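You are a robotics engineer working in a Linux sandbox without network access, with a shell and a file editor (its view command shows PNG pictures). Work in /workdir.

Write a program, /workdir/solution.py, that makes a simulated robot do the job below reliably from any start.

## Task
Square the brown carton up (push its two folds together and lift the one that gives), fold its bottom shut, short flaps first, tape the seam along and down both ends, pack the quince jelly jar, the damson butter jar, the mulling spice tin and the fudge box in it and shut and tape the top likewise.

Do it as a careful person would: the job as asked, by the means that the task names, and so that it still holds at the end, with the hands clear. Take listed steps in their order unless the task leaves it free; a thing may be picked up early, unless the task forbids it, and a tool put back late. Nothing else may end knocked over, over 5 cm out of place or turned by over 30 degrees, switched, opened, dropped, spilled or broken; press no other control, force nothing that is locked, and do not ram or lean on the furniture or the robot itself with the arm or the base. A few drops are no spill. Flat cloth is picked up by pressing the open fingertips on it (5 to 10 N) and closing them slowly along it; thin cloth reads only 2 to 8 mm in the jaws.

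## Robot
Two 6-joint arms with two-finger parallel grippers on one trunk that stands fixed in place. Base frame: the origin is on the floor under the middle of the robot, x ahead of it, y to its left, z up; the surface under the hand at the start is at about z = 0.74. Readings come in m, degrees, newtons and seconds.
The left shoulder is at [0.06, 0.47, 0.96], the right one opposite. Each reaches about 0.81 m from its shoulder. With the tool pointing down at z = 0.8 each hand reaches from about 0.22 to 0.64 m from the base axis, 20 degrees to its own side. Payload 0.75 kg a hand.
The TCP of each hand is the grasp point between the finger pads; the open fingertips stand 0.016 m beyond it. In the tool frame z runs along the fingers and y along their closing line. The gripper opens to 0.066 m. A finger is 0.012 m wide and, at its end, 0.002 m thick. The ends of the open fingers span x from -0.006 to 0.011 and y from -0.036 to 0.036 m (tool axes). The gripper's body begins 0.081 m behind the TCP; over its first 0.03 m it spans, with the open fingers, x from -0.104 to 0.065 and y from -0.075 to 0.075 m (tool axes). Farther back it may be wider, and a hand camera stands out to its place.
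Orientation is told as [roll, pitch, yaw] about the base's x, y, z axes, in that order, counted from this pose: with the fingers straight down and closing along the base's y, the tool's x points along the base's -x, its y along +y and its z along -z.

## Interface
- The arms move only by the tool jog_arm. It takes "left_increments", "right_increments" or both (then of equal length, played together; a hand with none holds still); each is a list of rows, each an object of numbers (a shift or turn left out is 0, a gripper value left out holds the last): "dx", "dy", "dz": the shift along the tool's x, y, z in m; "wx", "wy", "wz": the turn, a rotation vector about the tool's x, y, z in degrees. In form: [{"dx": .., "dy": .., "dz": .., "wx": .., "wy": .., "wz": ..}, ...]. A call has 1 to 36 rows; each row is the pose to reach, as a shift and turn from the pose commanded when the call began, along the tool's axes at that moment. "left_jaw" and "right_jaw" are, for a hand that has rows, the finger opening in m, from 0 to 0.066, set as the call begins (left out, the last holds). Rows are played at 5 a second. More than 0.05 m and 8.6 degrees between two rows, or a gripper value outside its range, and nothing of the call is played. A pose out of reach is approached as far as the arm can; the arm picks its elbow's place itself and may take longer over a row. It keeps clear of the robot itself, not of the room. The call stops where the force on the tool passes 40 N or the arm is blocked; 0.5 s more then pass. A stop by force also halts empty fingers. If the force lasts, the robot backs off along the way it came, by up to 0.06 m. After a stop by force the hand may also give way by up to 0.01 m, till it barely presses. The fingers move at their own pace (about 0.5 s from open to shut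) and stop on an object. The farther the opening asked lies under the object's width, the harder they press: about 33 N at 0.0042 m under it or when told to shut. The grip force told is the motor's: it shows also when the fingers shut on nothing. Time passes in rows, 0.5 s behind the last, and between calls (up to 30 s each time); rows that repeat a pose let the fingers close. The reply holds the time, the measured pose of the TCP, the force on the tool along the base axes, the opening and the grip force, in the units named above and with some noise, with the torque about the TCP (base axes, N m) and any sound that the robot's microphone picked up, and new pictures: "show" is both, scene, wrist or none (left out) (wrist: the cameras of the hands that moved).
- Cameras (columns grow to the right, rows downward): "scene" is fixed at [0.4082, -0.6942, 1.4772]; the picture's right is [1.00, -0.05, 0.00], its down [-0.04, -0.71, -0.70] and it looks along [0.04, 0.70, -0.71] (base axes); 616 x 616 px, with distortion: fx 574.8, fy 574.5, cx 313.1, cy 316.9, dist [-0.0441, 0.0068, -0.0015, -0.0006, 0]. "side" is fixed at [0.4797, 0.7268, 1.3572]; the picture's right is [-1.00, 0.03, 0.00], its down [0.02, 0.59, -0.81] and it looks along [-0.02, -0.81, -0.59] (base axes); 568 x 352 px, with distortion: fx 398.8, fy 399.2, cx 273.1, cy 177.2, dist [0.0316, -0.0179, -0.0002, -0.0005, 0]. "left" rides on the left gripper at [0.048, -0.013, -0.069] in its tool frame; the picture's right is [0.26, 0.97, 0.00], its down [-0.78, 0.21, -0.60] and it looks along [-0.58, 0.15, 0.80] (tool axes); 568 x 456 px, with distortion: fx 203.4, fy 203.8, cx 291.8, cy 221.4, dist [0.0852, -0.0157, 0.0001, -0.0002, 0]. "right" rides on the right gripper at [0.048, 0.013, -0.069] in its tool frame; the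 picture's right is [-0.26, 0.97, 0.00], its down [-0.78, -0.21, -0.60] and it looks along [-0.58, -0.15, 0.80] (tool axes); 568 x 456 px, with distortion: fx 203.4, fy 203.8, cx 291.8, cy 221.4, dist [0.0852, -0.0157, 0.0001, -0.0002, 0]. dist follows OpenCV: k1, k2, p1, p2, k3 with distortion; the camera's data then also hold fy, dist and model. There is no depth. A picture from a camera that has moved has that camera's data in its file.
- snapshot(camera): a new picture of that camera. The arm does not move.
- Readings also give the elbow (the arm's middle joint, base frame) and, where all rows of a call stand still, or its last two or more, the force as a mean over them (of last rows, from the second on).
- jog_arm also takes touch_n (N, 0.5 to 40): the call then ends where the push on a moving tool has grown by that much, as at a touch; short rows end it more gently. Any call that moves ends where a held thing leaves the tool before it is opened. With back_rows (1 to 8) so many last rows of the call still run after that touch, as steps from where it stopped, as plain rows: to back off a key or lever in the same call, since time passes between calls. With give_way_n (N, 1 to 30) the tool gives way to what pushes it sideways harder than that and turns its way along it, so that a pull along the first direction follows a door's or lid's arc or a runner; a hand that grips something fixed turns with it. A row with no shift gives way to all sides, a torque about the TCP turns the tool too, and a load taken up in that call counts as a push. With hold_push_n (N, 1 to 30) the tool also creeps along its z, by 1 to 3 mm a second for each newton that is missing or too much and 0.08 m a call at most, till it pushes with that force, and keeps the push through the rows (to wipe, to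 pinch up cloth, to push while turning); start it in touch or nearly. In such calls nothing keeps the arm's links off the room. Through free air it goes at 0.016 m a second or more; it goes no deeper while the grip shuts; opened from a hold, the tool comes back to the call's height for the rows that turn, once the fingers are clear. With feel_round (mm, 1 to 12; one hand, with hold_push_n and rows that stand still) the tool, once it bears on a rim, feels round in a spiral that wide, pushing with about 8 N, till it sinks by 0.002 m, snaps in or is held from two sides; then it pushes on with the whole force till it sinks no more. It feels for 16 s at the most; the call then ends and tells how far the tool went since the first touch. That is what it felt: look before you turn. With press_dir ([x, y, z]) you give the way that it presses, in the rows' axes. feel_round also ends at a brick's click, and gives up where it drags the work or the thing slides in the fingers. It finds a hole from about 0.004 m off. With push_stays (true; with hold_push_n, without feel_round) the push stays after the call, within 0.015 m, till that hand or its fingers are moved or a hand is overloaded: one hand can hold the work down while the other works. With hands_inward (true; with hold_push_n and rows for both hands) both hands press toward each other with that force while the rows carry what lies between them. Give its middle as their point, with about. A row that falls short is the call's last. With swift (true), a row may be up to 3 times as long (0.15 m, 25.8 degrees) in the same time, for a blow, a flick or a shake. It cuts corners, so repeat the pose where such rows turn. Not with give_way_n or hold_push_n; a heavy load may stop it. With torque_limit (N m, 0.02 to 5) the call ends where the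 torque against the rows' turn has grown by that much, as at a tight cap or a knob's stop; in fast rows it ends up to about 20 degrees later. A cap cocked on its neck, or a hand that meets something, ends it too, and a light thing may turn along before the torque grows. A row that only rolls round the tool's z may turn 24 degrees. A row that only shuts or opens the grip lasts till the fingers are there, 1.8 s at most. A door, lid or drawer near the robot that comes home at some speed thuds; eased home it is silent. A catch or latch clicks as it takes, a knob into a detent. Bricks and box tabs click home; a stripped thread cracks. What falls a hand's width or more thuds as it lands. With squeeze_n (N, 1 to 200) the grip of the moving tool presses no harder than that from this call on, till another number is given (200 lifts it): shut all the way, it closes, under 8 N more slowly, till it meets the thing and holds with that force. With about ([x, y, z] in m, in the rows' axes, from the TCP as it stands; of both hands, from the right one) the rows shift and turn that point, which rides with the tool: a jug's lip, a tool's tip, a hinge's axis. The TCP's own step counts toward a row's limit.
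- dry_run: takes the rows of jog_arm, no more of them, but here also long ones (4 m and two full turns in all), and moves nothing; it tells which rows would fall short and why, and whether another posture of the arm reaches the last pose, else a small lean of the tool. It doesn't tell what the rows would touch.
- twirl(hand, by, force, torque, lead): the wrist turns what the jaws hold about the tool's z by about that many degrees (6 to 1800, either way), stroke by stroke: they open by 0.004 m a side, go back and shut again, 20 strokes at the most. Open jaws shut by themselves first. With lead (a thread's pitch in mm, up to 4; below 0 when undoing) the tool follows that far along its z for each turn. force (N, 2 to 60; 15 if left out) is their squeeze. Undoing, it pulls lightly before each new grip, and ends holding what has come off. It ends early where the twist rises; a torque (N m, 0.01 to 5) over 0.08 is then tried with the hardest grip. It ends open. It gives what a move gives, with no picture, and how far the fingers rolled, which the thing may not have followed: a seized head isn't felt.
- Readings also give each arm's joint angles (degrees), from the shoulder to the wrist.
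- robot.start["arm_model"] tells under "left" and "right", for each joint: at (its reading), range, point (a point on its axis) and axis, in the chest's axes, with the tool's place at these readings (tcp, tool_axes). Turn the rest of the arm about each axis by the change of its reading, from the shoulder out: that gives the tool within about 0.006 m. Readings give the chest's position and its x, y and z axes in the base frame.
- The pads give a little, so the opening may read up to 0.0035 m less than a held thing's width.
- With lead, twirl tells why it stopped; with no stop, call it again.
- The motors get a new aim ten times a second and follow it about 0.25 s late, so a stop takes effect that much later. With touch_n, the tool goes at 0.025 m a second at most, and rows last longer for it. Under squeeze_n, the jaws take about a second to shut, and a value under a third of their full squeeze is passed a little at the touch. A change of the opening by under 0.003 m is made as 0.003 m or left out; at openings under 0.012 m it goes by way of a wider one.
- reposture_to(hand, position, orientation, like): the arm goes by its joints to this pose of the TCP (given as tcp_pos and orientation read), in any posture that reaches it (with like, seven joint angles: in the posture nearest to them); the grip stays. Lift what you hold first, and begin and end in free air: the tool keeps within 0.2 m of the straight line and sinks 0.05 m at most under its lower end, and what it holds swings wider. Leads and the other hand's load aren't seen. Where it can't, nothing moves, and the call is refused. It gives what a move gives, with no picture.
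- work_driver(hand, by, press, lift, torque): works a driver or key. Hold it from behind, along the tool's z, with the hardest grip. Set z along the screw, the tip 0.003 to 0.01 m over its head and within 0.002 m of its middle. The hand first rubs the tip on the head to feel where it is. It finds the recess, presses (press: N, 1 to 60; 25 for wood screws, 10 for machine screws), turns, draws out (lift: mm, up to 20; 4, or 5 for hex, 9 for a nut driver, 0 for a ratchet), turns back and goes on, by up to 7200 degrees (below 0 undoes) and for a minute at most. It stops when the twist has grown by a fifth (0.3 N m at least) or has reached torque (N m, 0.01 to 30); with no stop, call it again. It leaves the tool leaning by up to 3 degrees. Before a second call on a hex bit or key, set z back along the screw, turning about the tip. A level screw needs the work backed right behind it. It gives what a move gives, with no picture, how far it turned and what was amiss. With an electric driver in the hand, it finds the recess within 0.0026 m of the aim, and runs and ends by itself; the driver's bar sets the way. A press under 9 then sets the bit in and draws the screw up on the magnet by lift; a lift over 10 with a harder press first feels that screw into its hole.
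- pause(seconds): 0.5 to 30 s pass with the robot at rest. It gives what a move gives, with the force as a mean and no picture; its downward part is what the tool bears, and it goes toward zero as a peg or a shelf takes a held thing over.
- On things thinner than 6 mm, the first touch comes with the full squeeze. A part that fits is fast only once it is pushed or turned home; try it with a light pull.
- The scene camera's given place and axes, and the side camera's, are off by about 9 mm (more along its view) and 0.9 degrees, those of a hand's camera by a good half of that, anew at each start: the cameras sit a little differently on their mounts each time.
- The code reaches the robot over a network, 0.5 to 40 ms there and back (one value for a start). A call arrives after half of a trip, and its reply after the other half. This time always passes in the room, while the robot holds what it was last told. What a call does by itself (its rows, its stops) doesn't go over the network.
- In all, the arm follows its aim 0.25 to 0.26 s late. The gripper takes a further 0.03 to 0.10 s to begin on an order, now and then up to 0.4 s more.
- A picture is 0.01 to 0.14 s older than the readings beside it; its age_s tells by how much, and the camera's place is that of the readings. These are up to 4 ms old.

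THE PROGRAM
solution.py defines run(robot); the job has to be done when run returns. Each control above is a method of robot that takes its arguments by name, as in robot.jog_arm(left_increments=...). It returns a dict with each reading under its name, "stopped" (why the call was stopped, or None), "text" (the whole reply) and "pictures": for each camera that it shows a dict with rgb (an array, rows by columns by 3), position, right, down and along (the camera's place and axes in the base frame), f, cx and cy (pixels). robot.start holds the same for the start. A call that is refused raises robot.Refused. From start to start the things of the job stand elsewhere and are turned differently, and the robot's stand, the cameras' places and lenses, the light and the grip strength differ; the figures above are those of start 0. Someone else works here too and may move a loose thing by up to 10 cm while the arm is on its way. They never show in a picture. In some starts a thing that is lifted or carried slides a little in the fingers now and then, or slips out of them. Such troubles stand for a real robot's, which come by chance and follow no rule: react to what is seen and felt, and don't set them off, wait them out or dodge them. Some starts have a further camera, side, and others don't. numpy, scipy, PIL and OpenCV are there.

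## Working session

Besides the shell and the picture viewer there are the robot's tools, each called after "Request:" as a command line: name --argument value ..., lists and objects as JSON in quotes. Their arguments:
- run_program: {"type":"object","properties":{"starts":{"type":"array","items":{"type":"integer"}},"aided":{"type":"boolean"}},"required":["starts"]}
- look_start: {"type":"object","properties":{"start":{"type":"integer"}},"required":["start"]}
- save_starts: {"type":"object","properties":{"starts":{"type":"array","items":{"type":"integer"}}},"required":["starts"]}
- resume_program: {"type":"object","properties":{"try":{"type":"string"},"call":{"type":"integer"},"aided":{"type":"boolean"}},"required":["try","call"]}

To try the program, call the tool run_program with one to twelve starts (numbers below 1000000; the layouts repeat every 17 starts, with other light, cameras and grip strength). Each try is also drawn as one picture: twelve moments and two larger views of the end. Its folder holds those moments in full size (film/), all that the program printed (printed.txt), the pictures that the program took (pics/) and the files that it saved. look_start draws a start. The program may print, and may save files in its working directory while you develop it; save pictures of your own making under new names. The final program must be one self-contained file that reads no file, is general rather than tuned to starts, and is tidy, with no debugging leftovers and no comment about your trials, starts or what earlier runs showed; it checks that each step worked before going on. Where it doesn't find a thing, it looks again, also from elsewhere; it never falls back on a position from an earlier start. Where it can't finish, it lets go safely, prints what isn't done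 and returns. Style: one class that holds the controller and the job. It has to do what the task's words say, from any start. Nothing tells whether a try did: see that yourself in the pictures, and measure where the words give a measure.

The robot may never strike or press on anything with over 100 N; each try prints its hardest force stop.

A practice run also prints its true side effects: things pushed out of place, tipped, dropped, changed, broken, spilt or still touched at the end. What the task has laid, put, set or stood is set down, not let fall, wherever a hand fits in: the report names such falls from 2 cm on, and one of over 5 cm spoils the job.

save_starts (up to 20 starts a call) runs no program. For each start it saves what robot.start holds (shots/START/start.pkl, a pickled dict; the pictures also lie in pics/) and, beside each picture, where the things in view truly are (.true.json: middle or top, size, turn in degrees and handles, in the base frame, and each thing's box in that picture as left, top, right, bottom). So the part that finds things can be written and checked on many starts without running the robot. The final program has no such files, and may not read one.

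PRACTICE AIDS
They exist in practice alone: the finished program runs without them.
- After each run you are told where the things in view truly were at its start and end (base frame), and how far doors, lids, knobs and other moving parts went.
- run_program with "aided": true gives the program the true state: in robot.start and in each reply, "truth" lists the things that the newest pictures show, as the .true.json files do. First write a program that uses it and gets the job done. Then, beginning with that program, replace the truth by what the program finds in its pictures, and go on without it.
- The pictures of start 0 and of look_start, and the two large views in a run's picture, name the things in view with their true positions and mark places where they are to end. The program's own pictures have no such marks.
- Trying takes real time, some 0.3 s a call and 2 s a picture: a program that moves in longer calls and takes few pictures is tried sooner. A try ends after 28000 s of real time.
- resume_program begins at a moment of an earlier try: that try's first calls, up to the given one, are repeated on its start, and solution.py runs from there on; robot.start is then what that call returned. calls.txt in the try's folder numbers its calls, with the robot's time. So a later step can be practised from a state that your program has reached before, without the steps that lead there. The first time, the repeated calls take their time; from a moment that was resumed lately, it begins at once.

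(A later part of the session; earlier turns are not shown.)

```bash
cd /workdir/src; sed -n 420,860p d_job.py
```

```text
        self.flaps[:], self.flap_doubt[:] = 91, 1

    # ---------------------------------------------------------------- taping

    def gun_grip(self, droop, height=0.0):
        """The right hand's pose on the gun at its resting place, the handle lifted so that the head droops."""
        middle, yaw = self.gun
        head = vec(0.15, 0, -0.025)
        point = middle + rot_z(yaw) @ (head + rot_y(droop) @ (GUN_GRIP - head))
        return point + vec(0, 0, height - TCP_TO_TIP), aim(yaw, 0, 180)

    def gun_pose(self, a, h, tilt, b=0.0):
        """The right hand's pose for the roller's middle at a, b, h, the handle tilted toward the near end."""
        gun = rot_z(self.turn) @ rot_y(-tilt) @ np.array([[0, 1, 0], [0, 0, -1], [-1, 0, 0]])
        middle, seated = gun_in_hand(self.gun_seat)
        axes = gun @ seated.T
        return self.at(a, b + self.aside, h) - gun @ GUN_ROLLER - axes @ middle, axes

    def roller(self):
        """The roller's a, b and h."""
        (point, axes), (middle, seated) = self.pose('right'), gun_in_hand(self.gun_seat)
        return (point + axes @ (middle + seated @ GUN_ROLLER) - self.at(0, self.aside, 0)) @ rot_z(self.turn)

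    def find_gun(self):
        self.look_twice(lambda: self.see_gun(self.gun[0][:2], 0.13), 'tape gun')

    def over_gun(self):
        point, axes = self.gun_grip(0, 0.16)
        return point + rot_z(self.gun[1]) @ vec(0.025, 0, 0), lean(self.gun[1], 8, axes)

    def suit_gun_to_wrist(self):
        """The wrist has a dead sector; there the jaws turn the gun by a few degrees as they shut."""
        middle, yaw = self.gun
        grip = middle + rot_z(yaw) @ GUN_GRIP
        toward = np.degrees(np.arctan2(grip[1] - SHOULDER['right'][1], grip[0] - SHOULDER['right'][0]))
        if abs(yaw - toward) < 10:
            yaw = toward + (10 if yaw - toward > -3 else -10)
        self.gun = grip - rot_z(yaw) @ GUN_GRIP, yaw

    def take_gun(self):
        self.suit_gun_to_wrist()
        self.move(right=self.over_gun(), right_jaw=OPEN, swing=True)
        self.find_gun()
        self.suit_gun_to_wrist()
        self.move(right=self.gun_grip(0, 0.07), swing=True)
        self.move(right=[self.gun_grip(0, 0.04), self.gun_grip(0)], step=0.018)
        self.take('right', 'tape gun', 0.015, 0.035, hold=4, squeeze_n=10)
        self.move(right=[self.gun_grip(droop) for droop in sweep(4, GUN_DROOP, 4)])
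        self.grip('right', 0.0, squeeze_n=200)
        self.gun_lifted = True
        self.move(right=self.gun_grip(GUN_DROOP, 0.07))
        self.see_gun_in_hand()

    def fetch_gun(self):
        self.retry(self.take_gun, self.drop_gun_grip)

    def drop_gun_grip(self):
        """After trouble the gun is laid down, to be taken afresh."""
        if self.gun_lifted:
            self.lay_gun_down()
        self.release('right', OPEN, squeeze_n=200)
        self.back_off('right')

    def lay_gun_down(self):
        if self.gun_lifted:
            self.move(right=self.gun_grip(GUN_DROOP, 0.09), swing=True)
            self.gun_lifted = False
            lowering = [self.gun_grip(droop) for droop in sweep(GUN_DROOP, 0, 5)]
            self.move(right=[self.gun_grip(GUN_DROOP, 0.02)] + lowering, step=0.02)
        self.release('right', OPEN)

    def put_gun_back(self):
        self.retry(self.lay_gun_down, lambda: self.back_off('right'))
        self.move(right=[self.gun_grip(0, 0.07), self.over_gun()], swing=True)
        self.find_gun()

    def lay_tape(self):
        self.retry(self.stroke, self.break_off_stroke)
        self.lift_gun(left=[raised(self.goal['left'], 0.09), self.lookout('left')])
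        if self.rips:
            raise RuntimeError('the tape has not parted')
        self.check_shut()

    def stroke(self):
        """Lays one strip: up the far wall, along the seam and down the near wall."""
        if not self.gun_lifted:
            self.fetch_gun()
        self.move(right=[self.gun_pose(0.13, 0.06, 14, -0.14), self.gun_pose(0.143, 0.045, 14)], swing=True)
        self.see_gun_in_hand()
        self.rips, self.aside = 0, 0.0
        self.tape_far_wall()
        self.tape_seam()
        self.tape_near_wall()

    def lift_gun(self, **other_hand):
        """Takes the gun off the carton and aside, which parts a tape that is not yet cut."""
        a, _, h = self.roller()
        a, tilt = (-0.16, 38) if a < -0.11 else (0.143 if a > 0.11 else a, 14)
        self.move(right=self.gun_pose(a, h + 0.015, tilt), step=0.012)
        self.move(right=[self.gun_pose(a, 0.07, tilt), self.gun_pose(-0.02, 0.08, 15, -0.17)], **other_hand)

    def break_off_stroke(self):
        if self.gun_lifted:
            self.lift_gun()
        else:
            self.back_off('right')
        self.find_carton(shear=1.5)

    def on_far_wall(self, a, h, tilt):
        return self.gun_pose(a, h, tilt, WALL_LANE)

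    def tape_far_wall(self):
        """Each rip tells of 2 cm laid. Tape takes only near the wall's middle, so it is tried to either side too."""
        self.move(right=self.on_far_wall(0.143, 0.045, 14))
        for self.aside in (0.0, 0.01, -0.01):
            self.move(right=self.on_far_wall(0.143, -0.055, 14), step=0.02)
            self.move(right=self.on_far_wall(0.118, -0.055, 9), step=0.01)
            for h, tilt in ((-0.055, 3), (-0.045, 4), (-0.035, 6), (-0.025, 8), (-0.015, 10)):
                self.move(right=self.on_far_wall(0.088, h, tilt), step=0.004)
            if self.rips > 2:
                return self.move(right=self.on_far_wall(0.088, -0.005, 12), step=0.004)
            self.move(right=self.on_far_wall(0.143, -0.015, 14), step=0.012)
        raise RuntimeError('the tape did not take on the far wall')

    def tape_seam(self):
        """Rolls over the far edge, and along the seam till the roller drops off the near edge."""
        before = self.rips
        over_edge = (0.1, 0.012), (0.095, 0.014), (0.085, 0), (0.05, -0.004)
        self.move(right=[self.gun_pose(a, h, 10, 0.002) for a, h in over_edge], step=0.008)
        if self.rips <= before:
            raise RuntimeError('the tape did not take on the seam')
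        self.see_gun_in_hand()
        b = 0.003 - np.clip(self.roller()[1], -0.01, 0.01)
        self.hold_beside_seam()
        self.move(right=[self.gun_pose(-0.02, -0.008, 10, b), self.gun_pose(-0.1, -0.008, 12, b + 0.003)], step=0.012)
        press = self.lag('right')[2]
        for a in np.arange(-0.112, -0.16, -0.008):
            self.move(right=self.gun_pose(a, -0.008, 14, b + 0.005))
            if self.lag('right')[2] < press - 0.005:
                break
        if self.rips < before + 3:
            raise RuntimeError('the tape ran off the seam')

    def hold_beside_seam(self):
        """The left hand makes way for the gun and holds the carton down by its left edge."""
        axes = aim(self.turn - 70, 55)
        if np.linalg.norm(to_rotvec(axes.T @ self.goal['left'][1])) > 30:
            self.move(left=(self.at(-0.04, 0, 0.05), aim(self.turn, 50)))
            self.move(left=[(self.at(-0.08, 0.07, 0.06), aim(self.turn - 30, 30)), (self.at(0, 0.06, 0.04), axes)],
                      swing=True)
            self.move(left=[(self.at(0, 0.052, 0.004), axes), (self.at(-0.003, 0.063, -0.028), axes)],
                      left_jaw=0.04, step=0.018)

    def on_near_wall(self, a, h, tilt=64):
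        return self.gun_pose(a, h, tilt, WALL_LANE)

    def tape_near_wall(self):
        """The gun turns in the jaws as it presses, so it is seen anew for each go."""
        self.move(right=[self.on_near_wall(-0.135, -0.004, 30), self.on_near_wall(-0.14, 0.002, 60)], step=0.012)
        before, laid = self.rips, 0
        for attempt in range(3):
            self.see_gun_in_hand()
            first = 0.004 * attempt - 0.003 - 0.02 * laid
            a = self.press_near_wall(first)
            for h in sweep(first, -0.05, 0.009):
                self.move(right=self.on_near_wall(a, h), step=0.0035)
                laid = max(laid, self.rips - before)
                if laid in (0, 3) or self.rips < before:
                    break
            if laid > 2 or self.rips < before:
                break
            self.move(right=self.on_near_wall(-0.135, h), step=0.012)
            if not laid:
                self.aside += -0.018 if attempt else 0.009
        if laid < 2:
            raise RuntimeError('the tape did not take on the near wall')
        self.cut_tape(a, h)

    def press_near_wall(self, h):
        """Presses the roller in till the tape takes, short of sliding the carton; gives the a to roll down at."""
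        before = self.rips
        self.move(right=self.on_near_wall(-0.135, h), step=0.012)
        for a in (-0.115, -0.109, -0.104, -0.099, -0.094):
            self.move(right=self.on_near_wall(a, h), step=0.005, hold=1)
            if self.rips != before or self.lag('right') @ rot_z(self.turn)[:, 0] < -0.012:
                break
        return a + 0.002

    def cut_tape(self, a, h):
        """Rocks the gun back till its blade bites."""
        for tilt in (50, 42):
            if self.rips:
                self.move(right=self.on_near_wall(a, h, tilt), hold=1)

    # ---------------------------------------------------------------- turning over and packing

    def clamp(self, hand, gap, h, pitch, spin, roll=0.0):
        """The pose of a hand at a long wall, `gap` off it, rolled about the line between the hands."""
        side = 1 if hand == 'left' else -1
        axes = from_rotvec(rot_z(self.turn)[:, 1] * roll) @ aim(self.turn - 90 * side, 90 - pitch, spin)
        return self.at(0, side * (0.0785 + gap), h), axes

    def both(self, poses_of):
        return {hand: poses_of(hand) for hand in HANDS}

    def squeeze(self, lag):
        """Steps the hands toward each other till they are held off by the lag; gives their goals' gap to the walls."""
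        across = rot_z(self.turn)[:, 1]
        for _ in range(10):
            self.move(left=(self.goal['left'][0] - 0.004 * across, self.goal['left'][1]),
                      right=(self.goal['right'][0] + 0.004 * across, self.goal['right'][1]))
            held_off = (self.lag('left') - self.lag('right')) @ across
            if held_off > lag or (held_off > lag / 2 and -across @ self.reading['right_wrist_force'] > 11):
                return (self.goal['left'][0] - self.goal['right'][0]) @ across / 2 - 0.0785
        raise RuntimeError('the carton is not between the hands')

    def carry(self, place, turn, poses_of, parts):
        """Moves the carton between the hands to a place; poses_of(hand, part of the way) tells how they hold it."""
        centre, start, poses = self.centre, self.turn, {hand: [] for hand in HANDS}
        for part in np.linspace(0, 1, parts + 1)[1:]:
            self.centre, self.turn = centre + (place - centre) * part, start + (turn - start) * part
            for hand in HANDS:
                poses[hand].append(poses_of(hand, part))
        self.move(**poses)

    def turn_over(self):
        if self.rim == RIM_UPSIDE_DOWN:
            self.move(right=self.lookout('right'), swing=True)
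            self.find_carton(shear=1.5)
            self.slide_to_lane()
            self.roll_over()
        self.move(left=(self.at(0, 0.25, 0.16), aim(-90, 35)), swing=True)

    def slide_to_lane(self):
        """Slides the carton to where level hands keep clear of the goods and the gun, and turns it straight."""
        self.move(**self.both(lambda hand: self.clamp(hand, 0.05, 0.04, 45, 180)),
                  left_jaw=OPEN, right_jaw=OPEN, swing=True)
        self.find_carton(shift=0.004, turn=2, shear=1)
        self.move(**self.both(lambda hand: [self.clamp(hand, gap, -0.045, 40, 180) for gap in (0.03, 0.008)]))
        gap = self.squeeze(0.006)
        least, most = self.gun[0][1] + 0.33, self.nearest_goods() - 0.34
        lane = np.clip(self.centre[1], least, most) if least < most else (least + most) / 2
        self.carry(self.centre, 0, lambda hand, part: self.clamp(hand, gap, -0.045, 40, 180), 5)
        lane = max(lane, 0.22 - np.sqrt(0.585 ** 2 - (self.centre[0] - SHOULDER['left'][0]) ** 2))
        self.carry(vec(self.centre[0], lane), 0,
                   lambda hand, part: self.clamp(hand, gap, -0.045, 40 - 15 * part ** 2, 180), 8)
        self.move(**self.both(lambda hand: self.clamp(hand, 0.014, -0.045, 25, 180)))

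    def roll_over(self):
        """Only the pads grip card, so the hands lie almost level while they clamp the carton and roll it."""
        def pose(hand, h, pitch, roll=0.0):
            return self.clamp(hand, gap, h, pitch, 180, 6 - roll)

        self.see_carton(shear=1)
        gap, h = 0.007, -0.055
        self.move(**self.both(lambda hand: pose(hand, h, 10)), left_jaw=0.04, right_jaw=0.04)
        gap = self.squeeze(0.016)
        top, low = 0.94 - self.rim, TABLE + 0.003 - h - self.rim
        self.carry(vec(self.turning_x, self.centre[1]), 0,
                   lambda hand, part: pose(hand, h + (top - h) * part ** 0.6, 10 - 5 * part), 8)
        self.carry(self.centre, 0, lambda hand, part: pose(hand, top, 5 - 10 * part, 180 * part), 32)
        self.carry(self.centre, 0, lambda hand, part: pose(hand, top + (low - top) * part, -5 - 9 * part, 180), 12)
        self.rim, self.skew, self.flaps[:], self.flap_doubt[:], gap = RIM_UPRIGHT, -self.skew, 0, 3, 0.004
        self.move(**self.both(lambda hand: pose(hand, -0.035, -25, 180)), step=0.008)
        self.move(**self.both(lambda hand: [self.clamp(hand, 0.035, -0.02, 40, 0), self.clamp(hand, 0.08, 0.1, 50, 0)]),
                  left_jaw=OPEN, right_jaw=OPEN)
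        self.find_carton()

    def spread_flaps(self):
        """Bends both long flaps outward at once, to make room for the hand."""
        def inside(hand, angle, height=0.0):
            side = 1 if hand == 'left' else -1
            axes = lean(self.turn - 90 * side, np.interp(angle, (0, 60), (24, 4)), aim(self.turn, 0))
            finger = self.on_flap(LEFT if side > 0 else RIGHT, -angle, 0.052) + vec(0, 0, height)
            return finger + 0.033 * side * axes[:, 1], axes

        self.shift_sideways(-0.142, 1)
        self.move(**self.both(lambda hand: inside(hand, -15, 0.06)), left_jaw=OPEN, right_jaw=OPEN, swing=True)
        self.find_carton(shift=0.004, turn=2, shear=1)
        for side in (LEFT, RIGHT):
            self.expect(side, -30, 25)
        self.move(**self.both(lambda hand: [inside(hand, -15, 0.06), inside(hand, -15)]
                              + [inside(hand, angle) for angle in sweep(0, 112, 8)]))
        self.move(**self.both(lambda hand: [inside(hand, 80), inside(hand, 50, 0.02), inside(hand, 40, 0.09)]))
        self.move(left=(self.at(0, 0.22, 0.2), aim(-90, 25)), right=self.clamp('right', 0.1, 0.12, 45, 0), swing=True)
        for side in (LEFT, RIGHT):
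            self.expect(side, -55, 12)
        self.find_carton(shear=1)
        self.flap_doubt[:] = 2

    def shift_sideways(self, least, most):
        """Pushes the upright carton left, or hooks it right, with the right hand's open fingers at its right wall."""
        if least <= self.centre[1] <= most:
            return
        pushing = self.centre[1] < least
        way_in = (((0.1, 0.02, 35), (0.075, -0.02, 30), (0.012, -0.045, 27)) if pushing
                  else ((-0.03, 0.06, 70), (-0.03, -0.022, 75)))
        self.move(right=[self.clamp('right', *pose, 0) for pose in way_in], right_jaw=OPEN)
        self.turn, self.centre = 0, vec(self.centre[0], least + 0.008 if pushing else most - 0.008)
        self.move(right=self.clamp('right', 0 if pushing else -0.004, *way_in[-1][1:], 0), step=0.014)
        self.move(right=[self.clamp('right', *pose, 0) for pose in way_in[::-1] + ((0.1, 0.12, 45),)])
        self.find_carton(shear=1)

    def nearest_goods(self):
        return min(place[1] for place, _ in self.goods.values())

    def grasp_pose(self, name, azimuth, tilt, height=0.0):
        return vec(*self.goods[name][0], BOARD + GOODS[name] - GRIP_DEPTH[name] + height), aim(azimuth, tilt)

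    def pick(self, name, tilt):
        azimuth = self.choose_azimuth(name)
        self.shift_sideways(-1, self.goods[name][0][1] - 0.21)
        self.move(left=self.grasp_pose(name, azimuth, tilt, 0.13), left_jaw=OPEN, swing=True)
        self.look_twice(lambda: self.see_good(name), name)
        self.move(left=self.grasp_pose(name, azimuth, tilt, 0.06))
        self.look_twice(lambda: self.see_good(name), name)
        self.move(left=[self.grasp_pose(name, azimuth, tilt, 0.04), self.grasp_pose(name, azimuth, tilt)], step=0.015)
        self.take('left', name, 0.036, 0.06, hold=4, squeeze_n=12 if name == 'fudge box' else 200)
        self.move(left=self.grasp_pose(name, azimuth, tilt, 0.2 - GOODS[name]))

    def choose_azimuth(self, name):
        place, yaw = self.goods[name]
        toward = np.degrees(np.arctan2(*(place - SHOULDER['left'][:2])[::-1]))
        others = [other[0] - place for key, other in self.goods.items() if key != name]
        if name == 'fudge box':
            options = [yaw - 90, yaw + 90]
        elif others:
            nearest = min(others, key=np.linalg.norm)
            options = np.degrees(np.arctan2(nearest[1], nearest[0])) + np.arange(45, 360, 90)
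        else:
            options = [toward]
        return min(options, key=lambda azimuth: abs((azimuth - toward + 180) % 360 - 180))

    def place(self, name, a, b, azimuth, tilt, tip):
        def pose(a, b, lift):
            axes = lean(self.turn, tip * np.clip((0.14 - lift) / 0.05, 0, 1), aim(self.turn + azimuth, tilt))
            height = FLOOR - self.rim + GOODS[name] - GRIP_DEPTH[name] + 0.026 * sin(tip) + lift
            return self.at(a, b, height), lean(self.turn - 90, np.interp(lift, (0.02, 0.1), (0, 10)), axes)

        lane = SHOULDER['left'][1] - np.sqrt(0.595 ** 2 - (self.centre[0] - 0.06) ** 2)
        self.shift_sideways(lane - 0.008, lane + 0.012)
        self.check_held(name)
        self.move(left=pose(0, 0.14, 0.165), swing=True)
        self.find_carton(shift=0.005, turn=2, shear=1)
        way = [pose(a * 0.3, 0.06, 0.145), pose(a * 0.6, b * 0.4 + 0.01, 0.105), pose(a, b, 0.05)]
        self.move(left=way, step=0.02)
        self.move(left=pose(a, b, 0.004), step=0.012)
        self.check_held(name)
        if self.lag('left')[2] > 0.017:
            raise RuntimeError(f'the {name} does not go down to the floor of the carton')
        self.release('left', 0.063)
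        self.move(left=way[::-1])
        self.look_twice(lambda: self.see_packed(name, a, b), name)
        del self.goods[name]
        self.move(left=pose(0, 0.14, 0.165))
        self.find_carton(shift=0.005, turn=2, shear=1)

    def check_held(self, name):
        if self.held['left'] != name or self.width('left') < 0.036:
            self.held['left'] = None
            raise RuntimeError(f'the {name} slipped out of the fingers')

    def pack(self, name, a, b, azimuth, tilt, tip=0.0):
        """Sets a thing down at a, b, the fingers tilted toward an azimuth and tipped toward the far wall."""
        def pick_and_place():
            if name in self.goods:
                if not self.held['left']:
                    self.pick(name, tilt)
                self.place(name, a, b, azimuth, tilt, tip)

        self.retry(pick_and_place, lambda: self.back_off('left'), 4)

    def after_tow(self, way):
        """The carton's centre and turn after its far right corner has been pulled along a straight way."""
        corner, turn = vec(0.106, -0.071, 0), self.turn
        for _ in range(10):
            turn += np.degrees(np.cross(rot_z(turn) @ corner, way / 10)[2] / 0.023)
        return (self.at(*corner) + way - rot_z(turn) @ corner)[:2], turn

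    def miss_of_top_place(self, place):
        (centre, turn), (best_centre, best_turn) = place, self.top_place
        return np.linalg.norm(np.r_[(centre - best_centre) / vec(0.01, 0.02), (turn - best_turn) / 3])

    def slide_to_top_place(self):
        """Tows the carton by its far right corner to where its top can be taped; it turns as it trails."""
        def corner(inset, h):
            return self.at(0.102 - inset, inset - 0.068, h), aim(self.turn + 20, 18, -20)

        if self.miss_of_top_place((self.centre, self.turn)) < 3:
            return
        self.move(right=corner(0.025, 0.09), right_jaw=0.0, left=(self.at(-0.03, 0.22, 0.18), aim(-70, 35)), swing=True)
        self.find_carton(shift=0.005, turn=2, shear=1)
        self.move(right=[corner(0.02, 0.04), corner(0.015, -0.025), corner(0, -0.025)])
        self.centre, self.turn = min((self.after_tow(vec(x, y, 0)) for x in np.arange(-0.04, 0.08, 0.005)
                                      for y in np.arange(-0.2, -0.015, 0.005)), key=self.miss_of_top_place)
        self.move(right=corner(-0.004, -0.025), step=0.012)
        self.move(right=[corner(0.015, -0.025), corner(0.025, 0.1)])
        self.find_carton(shift=0.015, turn=8, shear=1)

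    def finish(self):
        self.move(right=self.lookout('right'), swing=True)
        self.check_shut()

    def steps(self):
        def patient(step):
            return partial(self.retry, step, self.stand_back)

        taping = [('fetch the tape gun', self.fetch_gun), ('tape the seam', self.lay_tape),
                  ('put the gun back', self.put_gun_back)]
        packing = [(f'pack the {name}', partial(self.pack, name, *place)) for name, place in PACKING.items()]
        return [('find the things', self.survey), ('square the carton up', self.square_up),
                ('stand it bottom up', self.stand_up), ('fold the bottom shut', self.shut_flaps), *taping,
                ('turn it over', patient(self.turn_over)), ('spread the top flaps', patient(self.spread_flaps)),
                *packing, ('slide the carton', patient(self.slide_to_top_place)),
                ('fold the top shut', self.shut_flaps), *taping, ('finish', self.finish)]

    def set_down(self, hand):
        """Puts down what a hand holds: the gun and the goods where they came from, the carton where it is."""
        name = self.held[hand]
        if name == 'tape gun':
            if self.gun_lifted and abs(self.roller()[1]) < 0.1:
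                self.lift_gun()
            self.lay_gun_down()
        elif name in GOODS:
            self.back_off(hand)
            self.move(**{hand: raised(self.taken_at[hand], 0.16)}, swing=True)
            self.move(**{hand: raised(self.taken_at[hand], 0.002)}, step=0.015)
        elif name == 'carton':
            self.feel({hand: vec(0, 0, -0.008)}, 20)
        self.held[hand] = None

    def let_go(self):
        for hand in HANDS[::-1]:
            try:
                self.set_down(hand)
                self.back_off(hand)
            except RuntimeError as trouble:
                print(f'The {hand} hand is not clear, as {trouble}.')
```

```bash
cd /workdir/src; cat a_math.py b_motion.py
```

```text
"""Erects a flat carton, tapes its bottom, packs four goods in it and tapes its top.

A pose is a pair (point between the fingertips, tool axes). The standing carton's own
coordinates are a along the seam, b to the left of it and h up from the rim.
"""
import re
from functools import partial
from itertools import product

import cv2
import numpy as np
from scipy.ndimage import gaussian_filter1d, maximum_filter1d
from scipy.optimize import minimize
from scipy.spatial.distance import pdist
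from scipy.spatial.transform import Rotation

HANDS = ('left', 'right')
TABLE = 0.74

# Arms
SHOULDER = {'left': np.array([0.06, 0.47, 0.96]), 'right': np.array([0.06, -0.47, 0.96])}
JOINT_SIGN = {'left': np.array([-1, 1, 1, -1, 1, -1]), 'right': np.ones(6)}
JOINT_RANGE = np.array([[-175, 175], [-104, 70], [2, 178], [-175, 175], [-105, 126], [-175, 175]])
JOINT_SLACK = np.array([0, 0, 0, 5, 3, 9])
UPPER_ARM, ELBOW_OFFSET, FOREARM, WRIST_TO_TIP, TCP_TO_TIP = 0.3, 0.05955, 0.3, 0.2157, 0.016
TOOL_DOWN = np.diag([-1.0, 1.0, -1.0])
OPEN = 0.066

# Carton, between the middles of its walls
HALF_LONG, HALF_WIDE, WALL, FLAP = 0.1118, 0.0767, 0.101, 0.076
RIM_UPSIDE_DOWN, RIM_UPRIGHT, FLOOR = TABLE + 0.176, TABLE + 0.105, TABLE + 0.008
FAR, LEFT, NEAR, RIGHT = range(4)

# Goods: their heights, the depth of the grip, and the place and way of the hand in the carton
GOODS = {'fudge box': 0.036, 'spice tin': 0.05, 'quince jar': 0.072, 'damson jar': 0.072}
GRIP_DEPTH = {'fudge box': 0.014, 'spice tin': 0.014, 'quince jar': 0.018, 'damson jar': 0.018}
PACKING = {'fudge box': (0.055, -0.018, -90, 11, 22), 'spice tin': (-0.005, -0.035, -90, 15),
           'quince jar': (-0.005, 0.032, -90, 3), 'damson jar': (-0.066, 0.0, -180, 10)}
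BOARD = TABLE + 0.008

# Tape gun: u runs from the handle to the head, v across it, w up as it lies
GUN_MIDDLE_HEIGHT = TABLE + 0.029
GUN_GRIP = np.array([-0.05, -0.0165, -0.006])
GUN_ROLLER = np.array([0.1415, -0.05, 0.0])
GUN_DROOP = 48
GUN_SEAT = np.array([0.006, 0.001, 0.0035, 0, 0, 0])
WALL_LANE = 0.007  # the soft arm gives to the right by so much when the roller presses on an end wall
GUN_WEIGHT_CENTRE = np.array([0.06, -0.02, 0.04])

# What the eyes estimate: the carton, and for each camera its mount's error, its wobble and its arm's joint errors
CAMERAS = ('scene', 'side', 'left', 'right')
X, Y, TURN, SHEAR, LIFT, TIP_A, TIP_B, FLAPS = *range(7), slice(7, 11)
MOUNT, WOBBLE, JOINTS = ({name: slice(first + 18 * k, first + 18 * k + 6) for k, name in enumerate(CAMERAS)}
                         for first in (11, 17, 23))
STATE_SIZE = 11 + 18 * len(CAMERAS)


def vec(*values):
    return np.array(values, float)


def cos(angle):
    return np.cos(np.radians(angle))


def sin(angle):
    return np.sin(np.radians(angle))


def rot_x(angle):
    return np.array([[1, 0, 0], [0, cos(angle), -sin(angle)], [0, sin(angle), cos(angle)]])


def rot_y(angle):
    return np.array([[cos(angle), 0, sin(angle)], [0, 1, 0], [-sin(angle), 0, cos(angle)]])


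def rot_z(angle):
    return np.array([[cos(angle), -sin(angle), 0], [sin(angle), cos(angle), 0], [0, 0, 1]])


def from_rotvec(turn):
    return Rotation.from_rotvec(turn, degrees=True).as_matrix()


def to_rotvec(axes):
    return Rotation.from_matrix(axes).as_rotvec(degrees=True)


def aim(azimuth, tilt, spin=0):
    """Tool axes with the fingers tilted from straight down toward an azimuth, spun about themselves."""
    return rot_z(azimuth) @ rot_y(180 - tilt) @ rot_z(spin)


def lean(azimuth, tilt, axes):
    """The tool axes with the fingertips swung toward an azimuth."""
    return rot_z(azimuth) @ rot_y(-tilt) @ rot_z(-azimuth) @ axes


def raised(pose, height):
    return pose[0] + vec(0, 0, height), pose[1]


def sweep(first, last, step=10):
    return np.linspace(first, last, int(np.ceil(abs(last - first) / step)) + 1)


def arm_chain(hand, joints):
    """The elbow, the wrist, the fingertip pose and the six joint axes."""
    q = joints * JOINT_SIGN[hand]
    waist = rot_z(q[0])
    elbow = SHOULDER[hand] + waist @ rot_y(q[1]) @ vec(ELBOW_OFFSET, 0, UPPER_ARM)
    forearm = waist @ rot_y(q[1] + q[2])
    wrist = elbow + FOREARM * forearm[:, 2]
    rolled = forearm @ rot_z(q[3])
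    tool = rolled @ rot_y(q[4]) @ rot_z(q[5])
    axes = np.array([vec(0, 0, 1), waist[:, 1], waist[:, 1], forearm[:, 2], rolled[:, 1], tool[:, 2]])
    return elbow, wrist, (wrist + WRIST_TO_TIP * tool[:, 2], tool), axes * JOINT_SIGN[hand][:, None]


def forward(hand, joints):
    return arm_chain(hand, joints)[2]


def corrected(hand, joints, errors, pose):
    """A pose that rides with the tool, after the joints have turned on by the errors."""
    before, after = forward(hand, joints), forward(hand, joints + errors)
    turn = after[1] @ before[1].T
    return after[0] + turn @ (pose[0] - before[0]), turn @ pose[1]


def inverse(hand, pose, near=None):
    """Joint angles for a pose, nearest to `near` or else with the wrist bent down; None out of reach."""
    wrist = pose[0] - WRIST_TO_TIP * pose[1][:, 2] - SHOULDER[hand]
    out, reach = np.hypot(wrist[0], wrist[1]), np.linalg.norm(wrist)
    upper, offset = np.hypot(ELBOW_OFFSET, UPPER_ARM), np.arctan2(ELBOW_OFFSET, UPPER_ARM)
    if not 0.05 < reach < upper + FOREARM:
        return None
    lift = np.arccos((upper ** 2 + reach ** 2 - FOREARM ** 2) / (2 * upper * reach))
    bend = np.arccos((upper ** 2 + FOREARM ** 2 - reach ** 2) / (2 * upper * FOREARM))
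    arm = np.degrees([np.arctan2(wrist[1], wrist[0]), np.arctan2(out, wrist[2]) - lift - offset,
                      np.pi - bend + offset])
    m = (rot_z(arm[0]) @ rot_y(arm[1] + arm[2])).T @ pose[1]
    options = [np.r_[arm, np.degrees([np.arctan2(s * m[1, 2], s * m[0, 2]), s * np.arccos(np.clip(m[2, 2], -1, 1)),
                                      np.arctan2(s * m[2, 1], -s * m[2, 0])])] * JOINT_SIGN[hand] for s in (1, -1)]
    joints = options[0]
    if near is not None:
        joints = near + min(((q - near + 180) % 360 - 180 for q in options), key=np.linalg.norm)
    return joints if np.all(np.abs(joints - np.clip(joints, *JOINT_RANGE.T)) <= JOINT_SLACK) else None


def gun_in_hand(seat):
    """The gun's middle and axes in the tool's, when it sits shifted and turned by `seat` from the aimed grip."""
    axes = from_rotvec(seat[3:]) @ (rot_y(-GUN_DROOP) @ TOOL_DOWN @ rot_z(180)).T
    return vec(0, 0, -TCP_TO_TIP) + axes @ (seat[:3] - GUN_GRIP), axes


def friction_lag(hand, joints, sense, with_gun):
    """How far each joint trails its command after turning in the given sense (-1 to 1)."""
    elbow, wrist, (point, tool), axes = arm_chain(hand, joints)
    levers = point + tool @ GUN_WEIGHT_CENTRE - np.array([SHOULDER[hand], SHOULDER[hand], elbow, wrist, wrist, wrist])
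    softness = vec(0, 0.15 - 0.1 * sense[1], 0.04, 0.65, 0.35, 1.0)
    sag = np.sum(axes * np.cross(levers, vec(0, 0, -9.81)), axis=1) * softness
    elbow, wrist = elbow - SHOULDER[hand], wrist - SHOULDER[hand]
    outward = vec(wrist[0], wrist[1], 0) / np.hypot(wrist[0], wrist[1])
    load = 9.81 * (0.775 * elbow + 1.275 * wrist + 0.063 * tool[:, 2]) @ outward
    rising = vec(-0.12, -0.55 + 0.12 * load, 0, -0.2, -0.22, -0.2)
    falling = vec(0.12, 0.4 + 0.25 * load, 0.8, 0.2, 0.22, 0.2)
    return (rising + falling) / 2 + (rising - falling) / 2 * sense + with_gun * sag


class CartonPacker:
    """The controller of both arms, the eyes and the job."""

    def __init__(self, robot):
        self.robot = robot
        self.reading = robot.start
        self.init_sight()
        self.joints = {hand: self.read_joints(hand) for hand in HANDS}
        self.goal = {hand: self.pose(hand) for hand in HANDS}
        self.sent = dict(self.goal)
        self.sense = {hand: np.zeros(6) for hand in HANDS}
        self.held = {hand: None for hand in HANDS}
        self.taken_at = dict(self.goal)
        self.slackened = set()
        self.gun_lifted = False
        self.rips, self.aside = 0, 0.0

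    # ---------------------------------------------------------------- moving

    def call(self, control, **arguments):
        """Calls the robot, and counts the rips with which tape has come off the roll since it last parted."""
        try:
            reply = getattr(self.robot, control)(**arguments)
        except self.robot.Refused as refusal:
            raise RuntimeError(f'the robot refused a move ({refusal})') from refusal
        self.reading = {**self.reading, 'stopped': None, **reply}
        for line in reply.get('text', '').splitlines():
            for sound in re.findall(r'\b(rip|snap)\b', line) if line.startswith('heard') else ():
                self.rips = self.rips + 1 if sound == 'rip' else 0
        return reply

    def read_pose(self, hand):
        axes = Rotation.from_euler('xyz', self.reading[hand + '_orientation'], degrees=True).as_matrix() @ TOOL_DOWN
        return np.array(self.reading[hand + '_tcp_pos']) + TCP_TO_TIP * axes[:, 2], axes

    def read_joints(self, hand):
        return np.delete(np.array(self.reading[hand + '_joint angles'], float), 2)

    def true_joints(self, hand):
        return self.read_joints(hand) + self.state[JOINTS[hand]]

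    def pose(self, hand):
        """The pose as read, put right by what the cameras have told of the joints' errors."""
        return corrected(hand, self.read_joints(hand), self.state[JOINTS[hand]], self.read_pose(hand))

    def lag(self, hand):
        """How far the fingertips are held off their goal."""
        return self.pose(hand)[0] - self.goal[hand][0]

    def width(self, hand):
        return self.reading[hand + '_grip_width']

    def reach(self, hand, pose, near):
        joints = inverse(hand, pose, near)
        if joints is None:
            raise RuntimeError(f'a place is out of the {hand} arm\'s reach')
        return joints

    def straight_path(self, hand, poses, step):
        path, (point, axes) = [], self.goal[hand]
        for end_point, end_axes in poses:
            turn = to_rotvec(axes.T @ end_axes)
            count = max(1, int(np.ceil(max(np.linalg.norm(end_point - point) / step, np.linalg.norm(turn) / 6.2))))
            path += [(point + (end_point - point) * part, axes @ from_rotvec(turn * part))
                     for part in np.arange(1, count + 1) / count]
            point, axes = end_point, end_axes
        return path

    def swinging_path(self, hand, poses, step):
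        """Straight lines for the fingertips on which the tool turns evenly by the joints, for long ways."""
        path, point, joints, parts = [], self.goal[hand][0], self.joints[hand], np.linspace(0, 1, 31)
        for pose in poses:
            change, shift = self.reach(hand, pose, None) - joints, pose[0] - point
            samples = [forward(hand, joints + change * part)[1] for part in parts]
            least = max(np.linalg.norm(shift) / 30 / step, np.abs(change).max() / 30 / 12)
            rows = np.cumsum([0] + [max(least, np.linalg.norm(to_rotvec(a.T @ b)) / 6.5)
                                    for a, b in zip(samples, samples[1:])])
            count = max(1, int(np.ceil(rows[-1])))
            path += [(point + shift * part, forward(hand, joints + change * part)[1])
                     for part in np.interp(np.arange(1, count + 1) / count * rows[-1], rows, parts)]
            point, joints = pose[0], joints + change
        return path

    def commands(self, hand, path):
        """For each pose of a path: the pose to send, the joint angles and their sense of turning."""
        joints, sense, result = self.joints[hand], self.sense[hand], []
        for pose in path:
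            following = self.reach(hand, pose, joints)
            sense = np.clip(sense + (following - joints) / 0.25, -1, 1)
            joints = following
            errors = self.state[JOINTS[hand]] + friction_lag(hand, joints, sense, self.gun_lifted and hand == 'right')
            result.append((forward(hand, np.clip(joints - errors, *(JOINT_RANGE + vec(0.5, -0.5)).T)), joints, sense))
        return result

    def row(self, hand, pose):
        point, axes = self.sent[hand]
        shift = axes.T @ (pose[0] - point - TCP_TO_TIP * (pose[1][:, 2] - axes[:, 2]))
        return dict(zip(('dx', 'dy', 'dz', 'wx', 'wy', 'wz'), map(float, [*shift, *to_rotvec(axes.T @ pose[1])])))

    def plan(self, targets, step, hold, swing):
        """Paths of equal length for the hands and their commands, in rows that are short enough."""
        draw = self.swinging_path if swing else self.straight_path
        paths = {hand: draw(hand, poses if isinstance(poses, list) else [poses], step)
                 for hand, poses in targets.items()}
        count = max(map(len, paths.values())) + hold
        paths = {hand: path + path[-1:] * (count - len(path)) for hand, path in paths.items()}
        planned = {hand: self.commands(hand, path) for hand, path in paths.items()}
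        for hand, commands in planned.items():
            points = [self.sent[hand][0]] + [command[0][0] for command in commands]
            if np.linalg.norm(np.diff(points, axis=0), axis=1).max() > 0.046 and step > 0.008:
                return self.plan(targets, 0.75 * step, hold, swing)
        return paths, planned, count

    def move(self, step=0.028, hold=0, swing=False, left=None, right=None, **orders):
        """Takes the hands through a pose or a list of poses."""
        targets = {hand: poses for hand, poses in zip(HANDS, (left, right)) if poses is not None}
        paths, planned, count = self.plan(targets, step, hold, swing)
        done = 0
        while done < count:
            rows = {hand + '_increments': [self.row(hand, command[0]) for command in commands[done:done + 36]]
                    for hand, commands in planned.items()}
            stop = self.call('jog_arm', **rows, **orders).get('stopped')
            if stop:
                self.after_stop(stop, [hand for hand in HANDS if hand not in paths])
                done = min(done + int(stop.split('row ')[1].split()[0]), count - 1)
                return self.move(step, **{hand: path[done:] for hand, path in paths.items()})
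            done = min(done + 36, count)
            for hand, path in paths.items():
                self.sent[hand], self.joints[hand], self.sense[hand] = planned[hand][done - 1]
                self.goal[hand] = path[done - 1]
                if np.abs(self.true_joints(hand) - self.joints[hand]).max() > 45:
                    self.joints[hand] = self.true_joints(hand)
        for hand in self.slackened.intersection(paths) if swing else ():
            self.repose(hand, self.goal[hand])

    def after_stop(self, stop, idle):
        """A stop slackens both arms: an idle one presses again. What an idle hand loses is missed later."""
        goals, self.slackened = dict(self.goal), set(HANDS)
        for hand in HANDS:
            self.sent[hand], self.goal[hand] = self.read_pose(hand), self.pose(hand)
            self.joints[hand] = self.true_joints(hand)
        culprit = 'left' if 'left hand' in stop else 'right'
        for hand in idle:
            if hand != culprit:
                self.move(**{hand: goals[hand]})
        if 'held thing left' not in stop:
            raise RuntimeError(f'the {culprit} arm was blocked')
        name, self.held[culprit] = self.held[culprit], None
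        self.gun_lifted = self.gun_lifted and name != 'tape gun'
        if name and culprit not in idle:
            raise RuntimeError(f'the {name} slipped out of the fingers')

    def repose(self, hand, pose):
        """Goes to a pose from any posture, which also tells exactly what the arm is commanded."""
        self.joints[hand] = self.reach(hand, pose, None)
        point, axes = self.sent[hand] = self.commands(hand, [pose])[0][0]
        self.goal[hand] = pose
        self.slackened.discard(hand)
        self.call('reposture_to', hand=hand, position=(point - TCP_TO_TIP * axes[:, 2]).tolist(),
                  orientation=Rotation.from_matrix(axes @ TOOL_DOWN).as_euler('xyz', degrees=True).tolist(),
                  like=np.insert(self.joints[hand], 2, 0).tolist())

    def grip(self, hand, opening, hold=2, **options):
        self.move(hold=hold, **{hand: self.goal[hand], hand + '_jaw': opening}, **options)

    def take(self, hand, name, least, most, **options):
        """Shuts the jaws and checks that something of the right width is in them."""
        self.grip(hand, 0.0, **options)
        if not least < self.width(hand) < most:
            raise RuntimeError(f'the {name} is not in the jaws')
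        self.held[hand], self.taken_at[hand] = name, self.goal[hand]

    def release(self, hand, opening, **options):
        self.held[hand] = None
        self.grip(hand, opening, **options)

    def feel(self, steps, tries):
        """Steps each hand by its given shift until it no longer follows."""
        ways = {hand: shift / np.linalg.norm(shift) for hand, shift in steps.items()}
        history = {hand: [] for hand in steps}
        for _ in range(tries):
            for hand, way in list(ways.items()):
                history[hand].append((-self.lag(hand) @ way, -way @ self.reading[hand + '_wrist_force']))
                lag, force = history[hand][-1] - np.min(history[hand][-4:], axis=0)
                if lag > 0.006 or (lag > 0.0025 and force > 9 and history[hand][-1][1] > 14):
                    del ways[hand]
            if not ways:
                return True
            self.move(**{hand: (self.goal[hand][0] + steps[hand], self.goal[hand][1]) for hand in ways})
        return False
```

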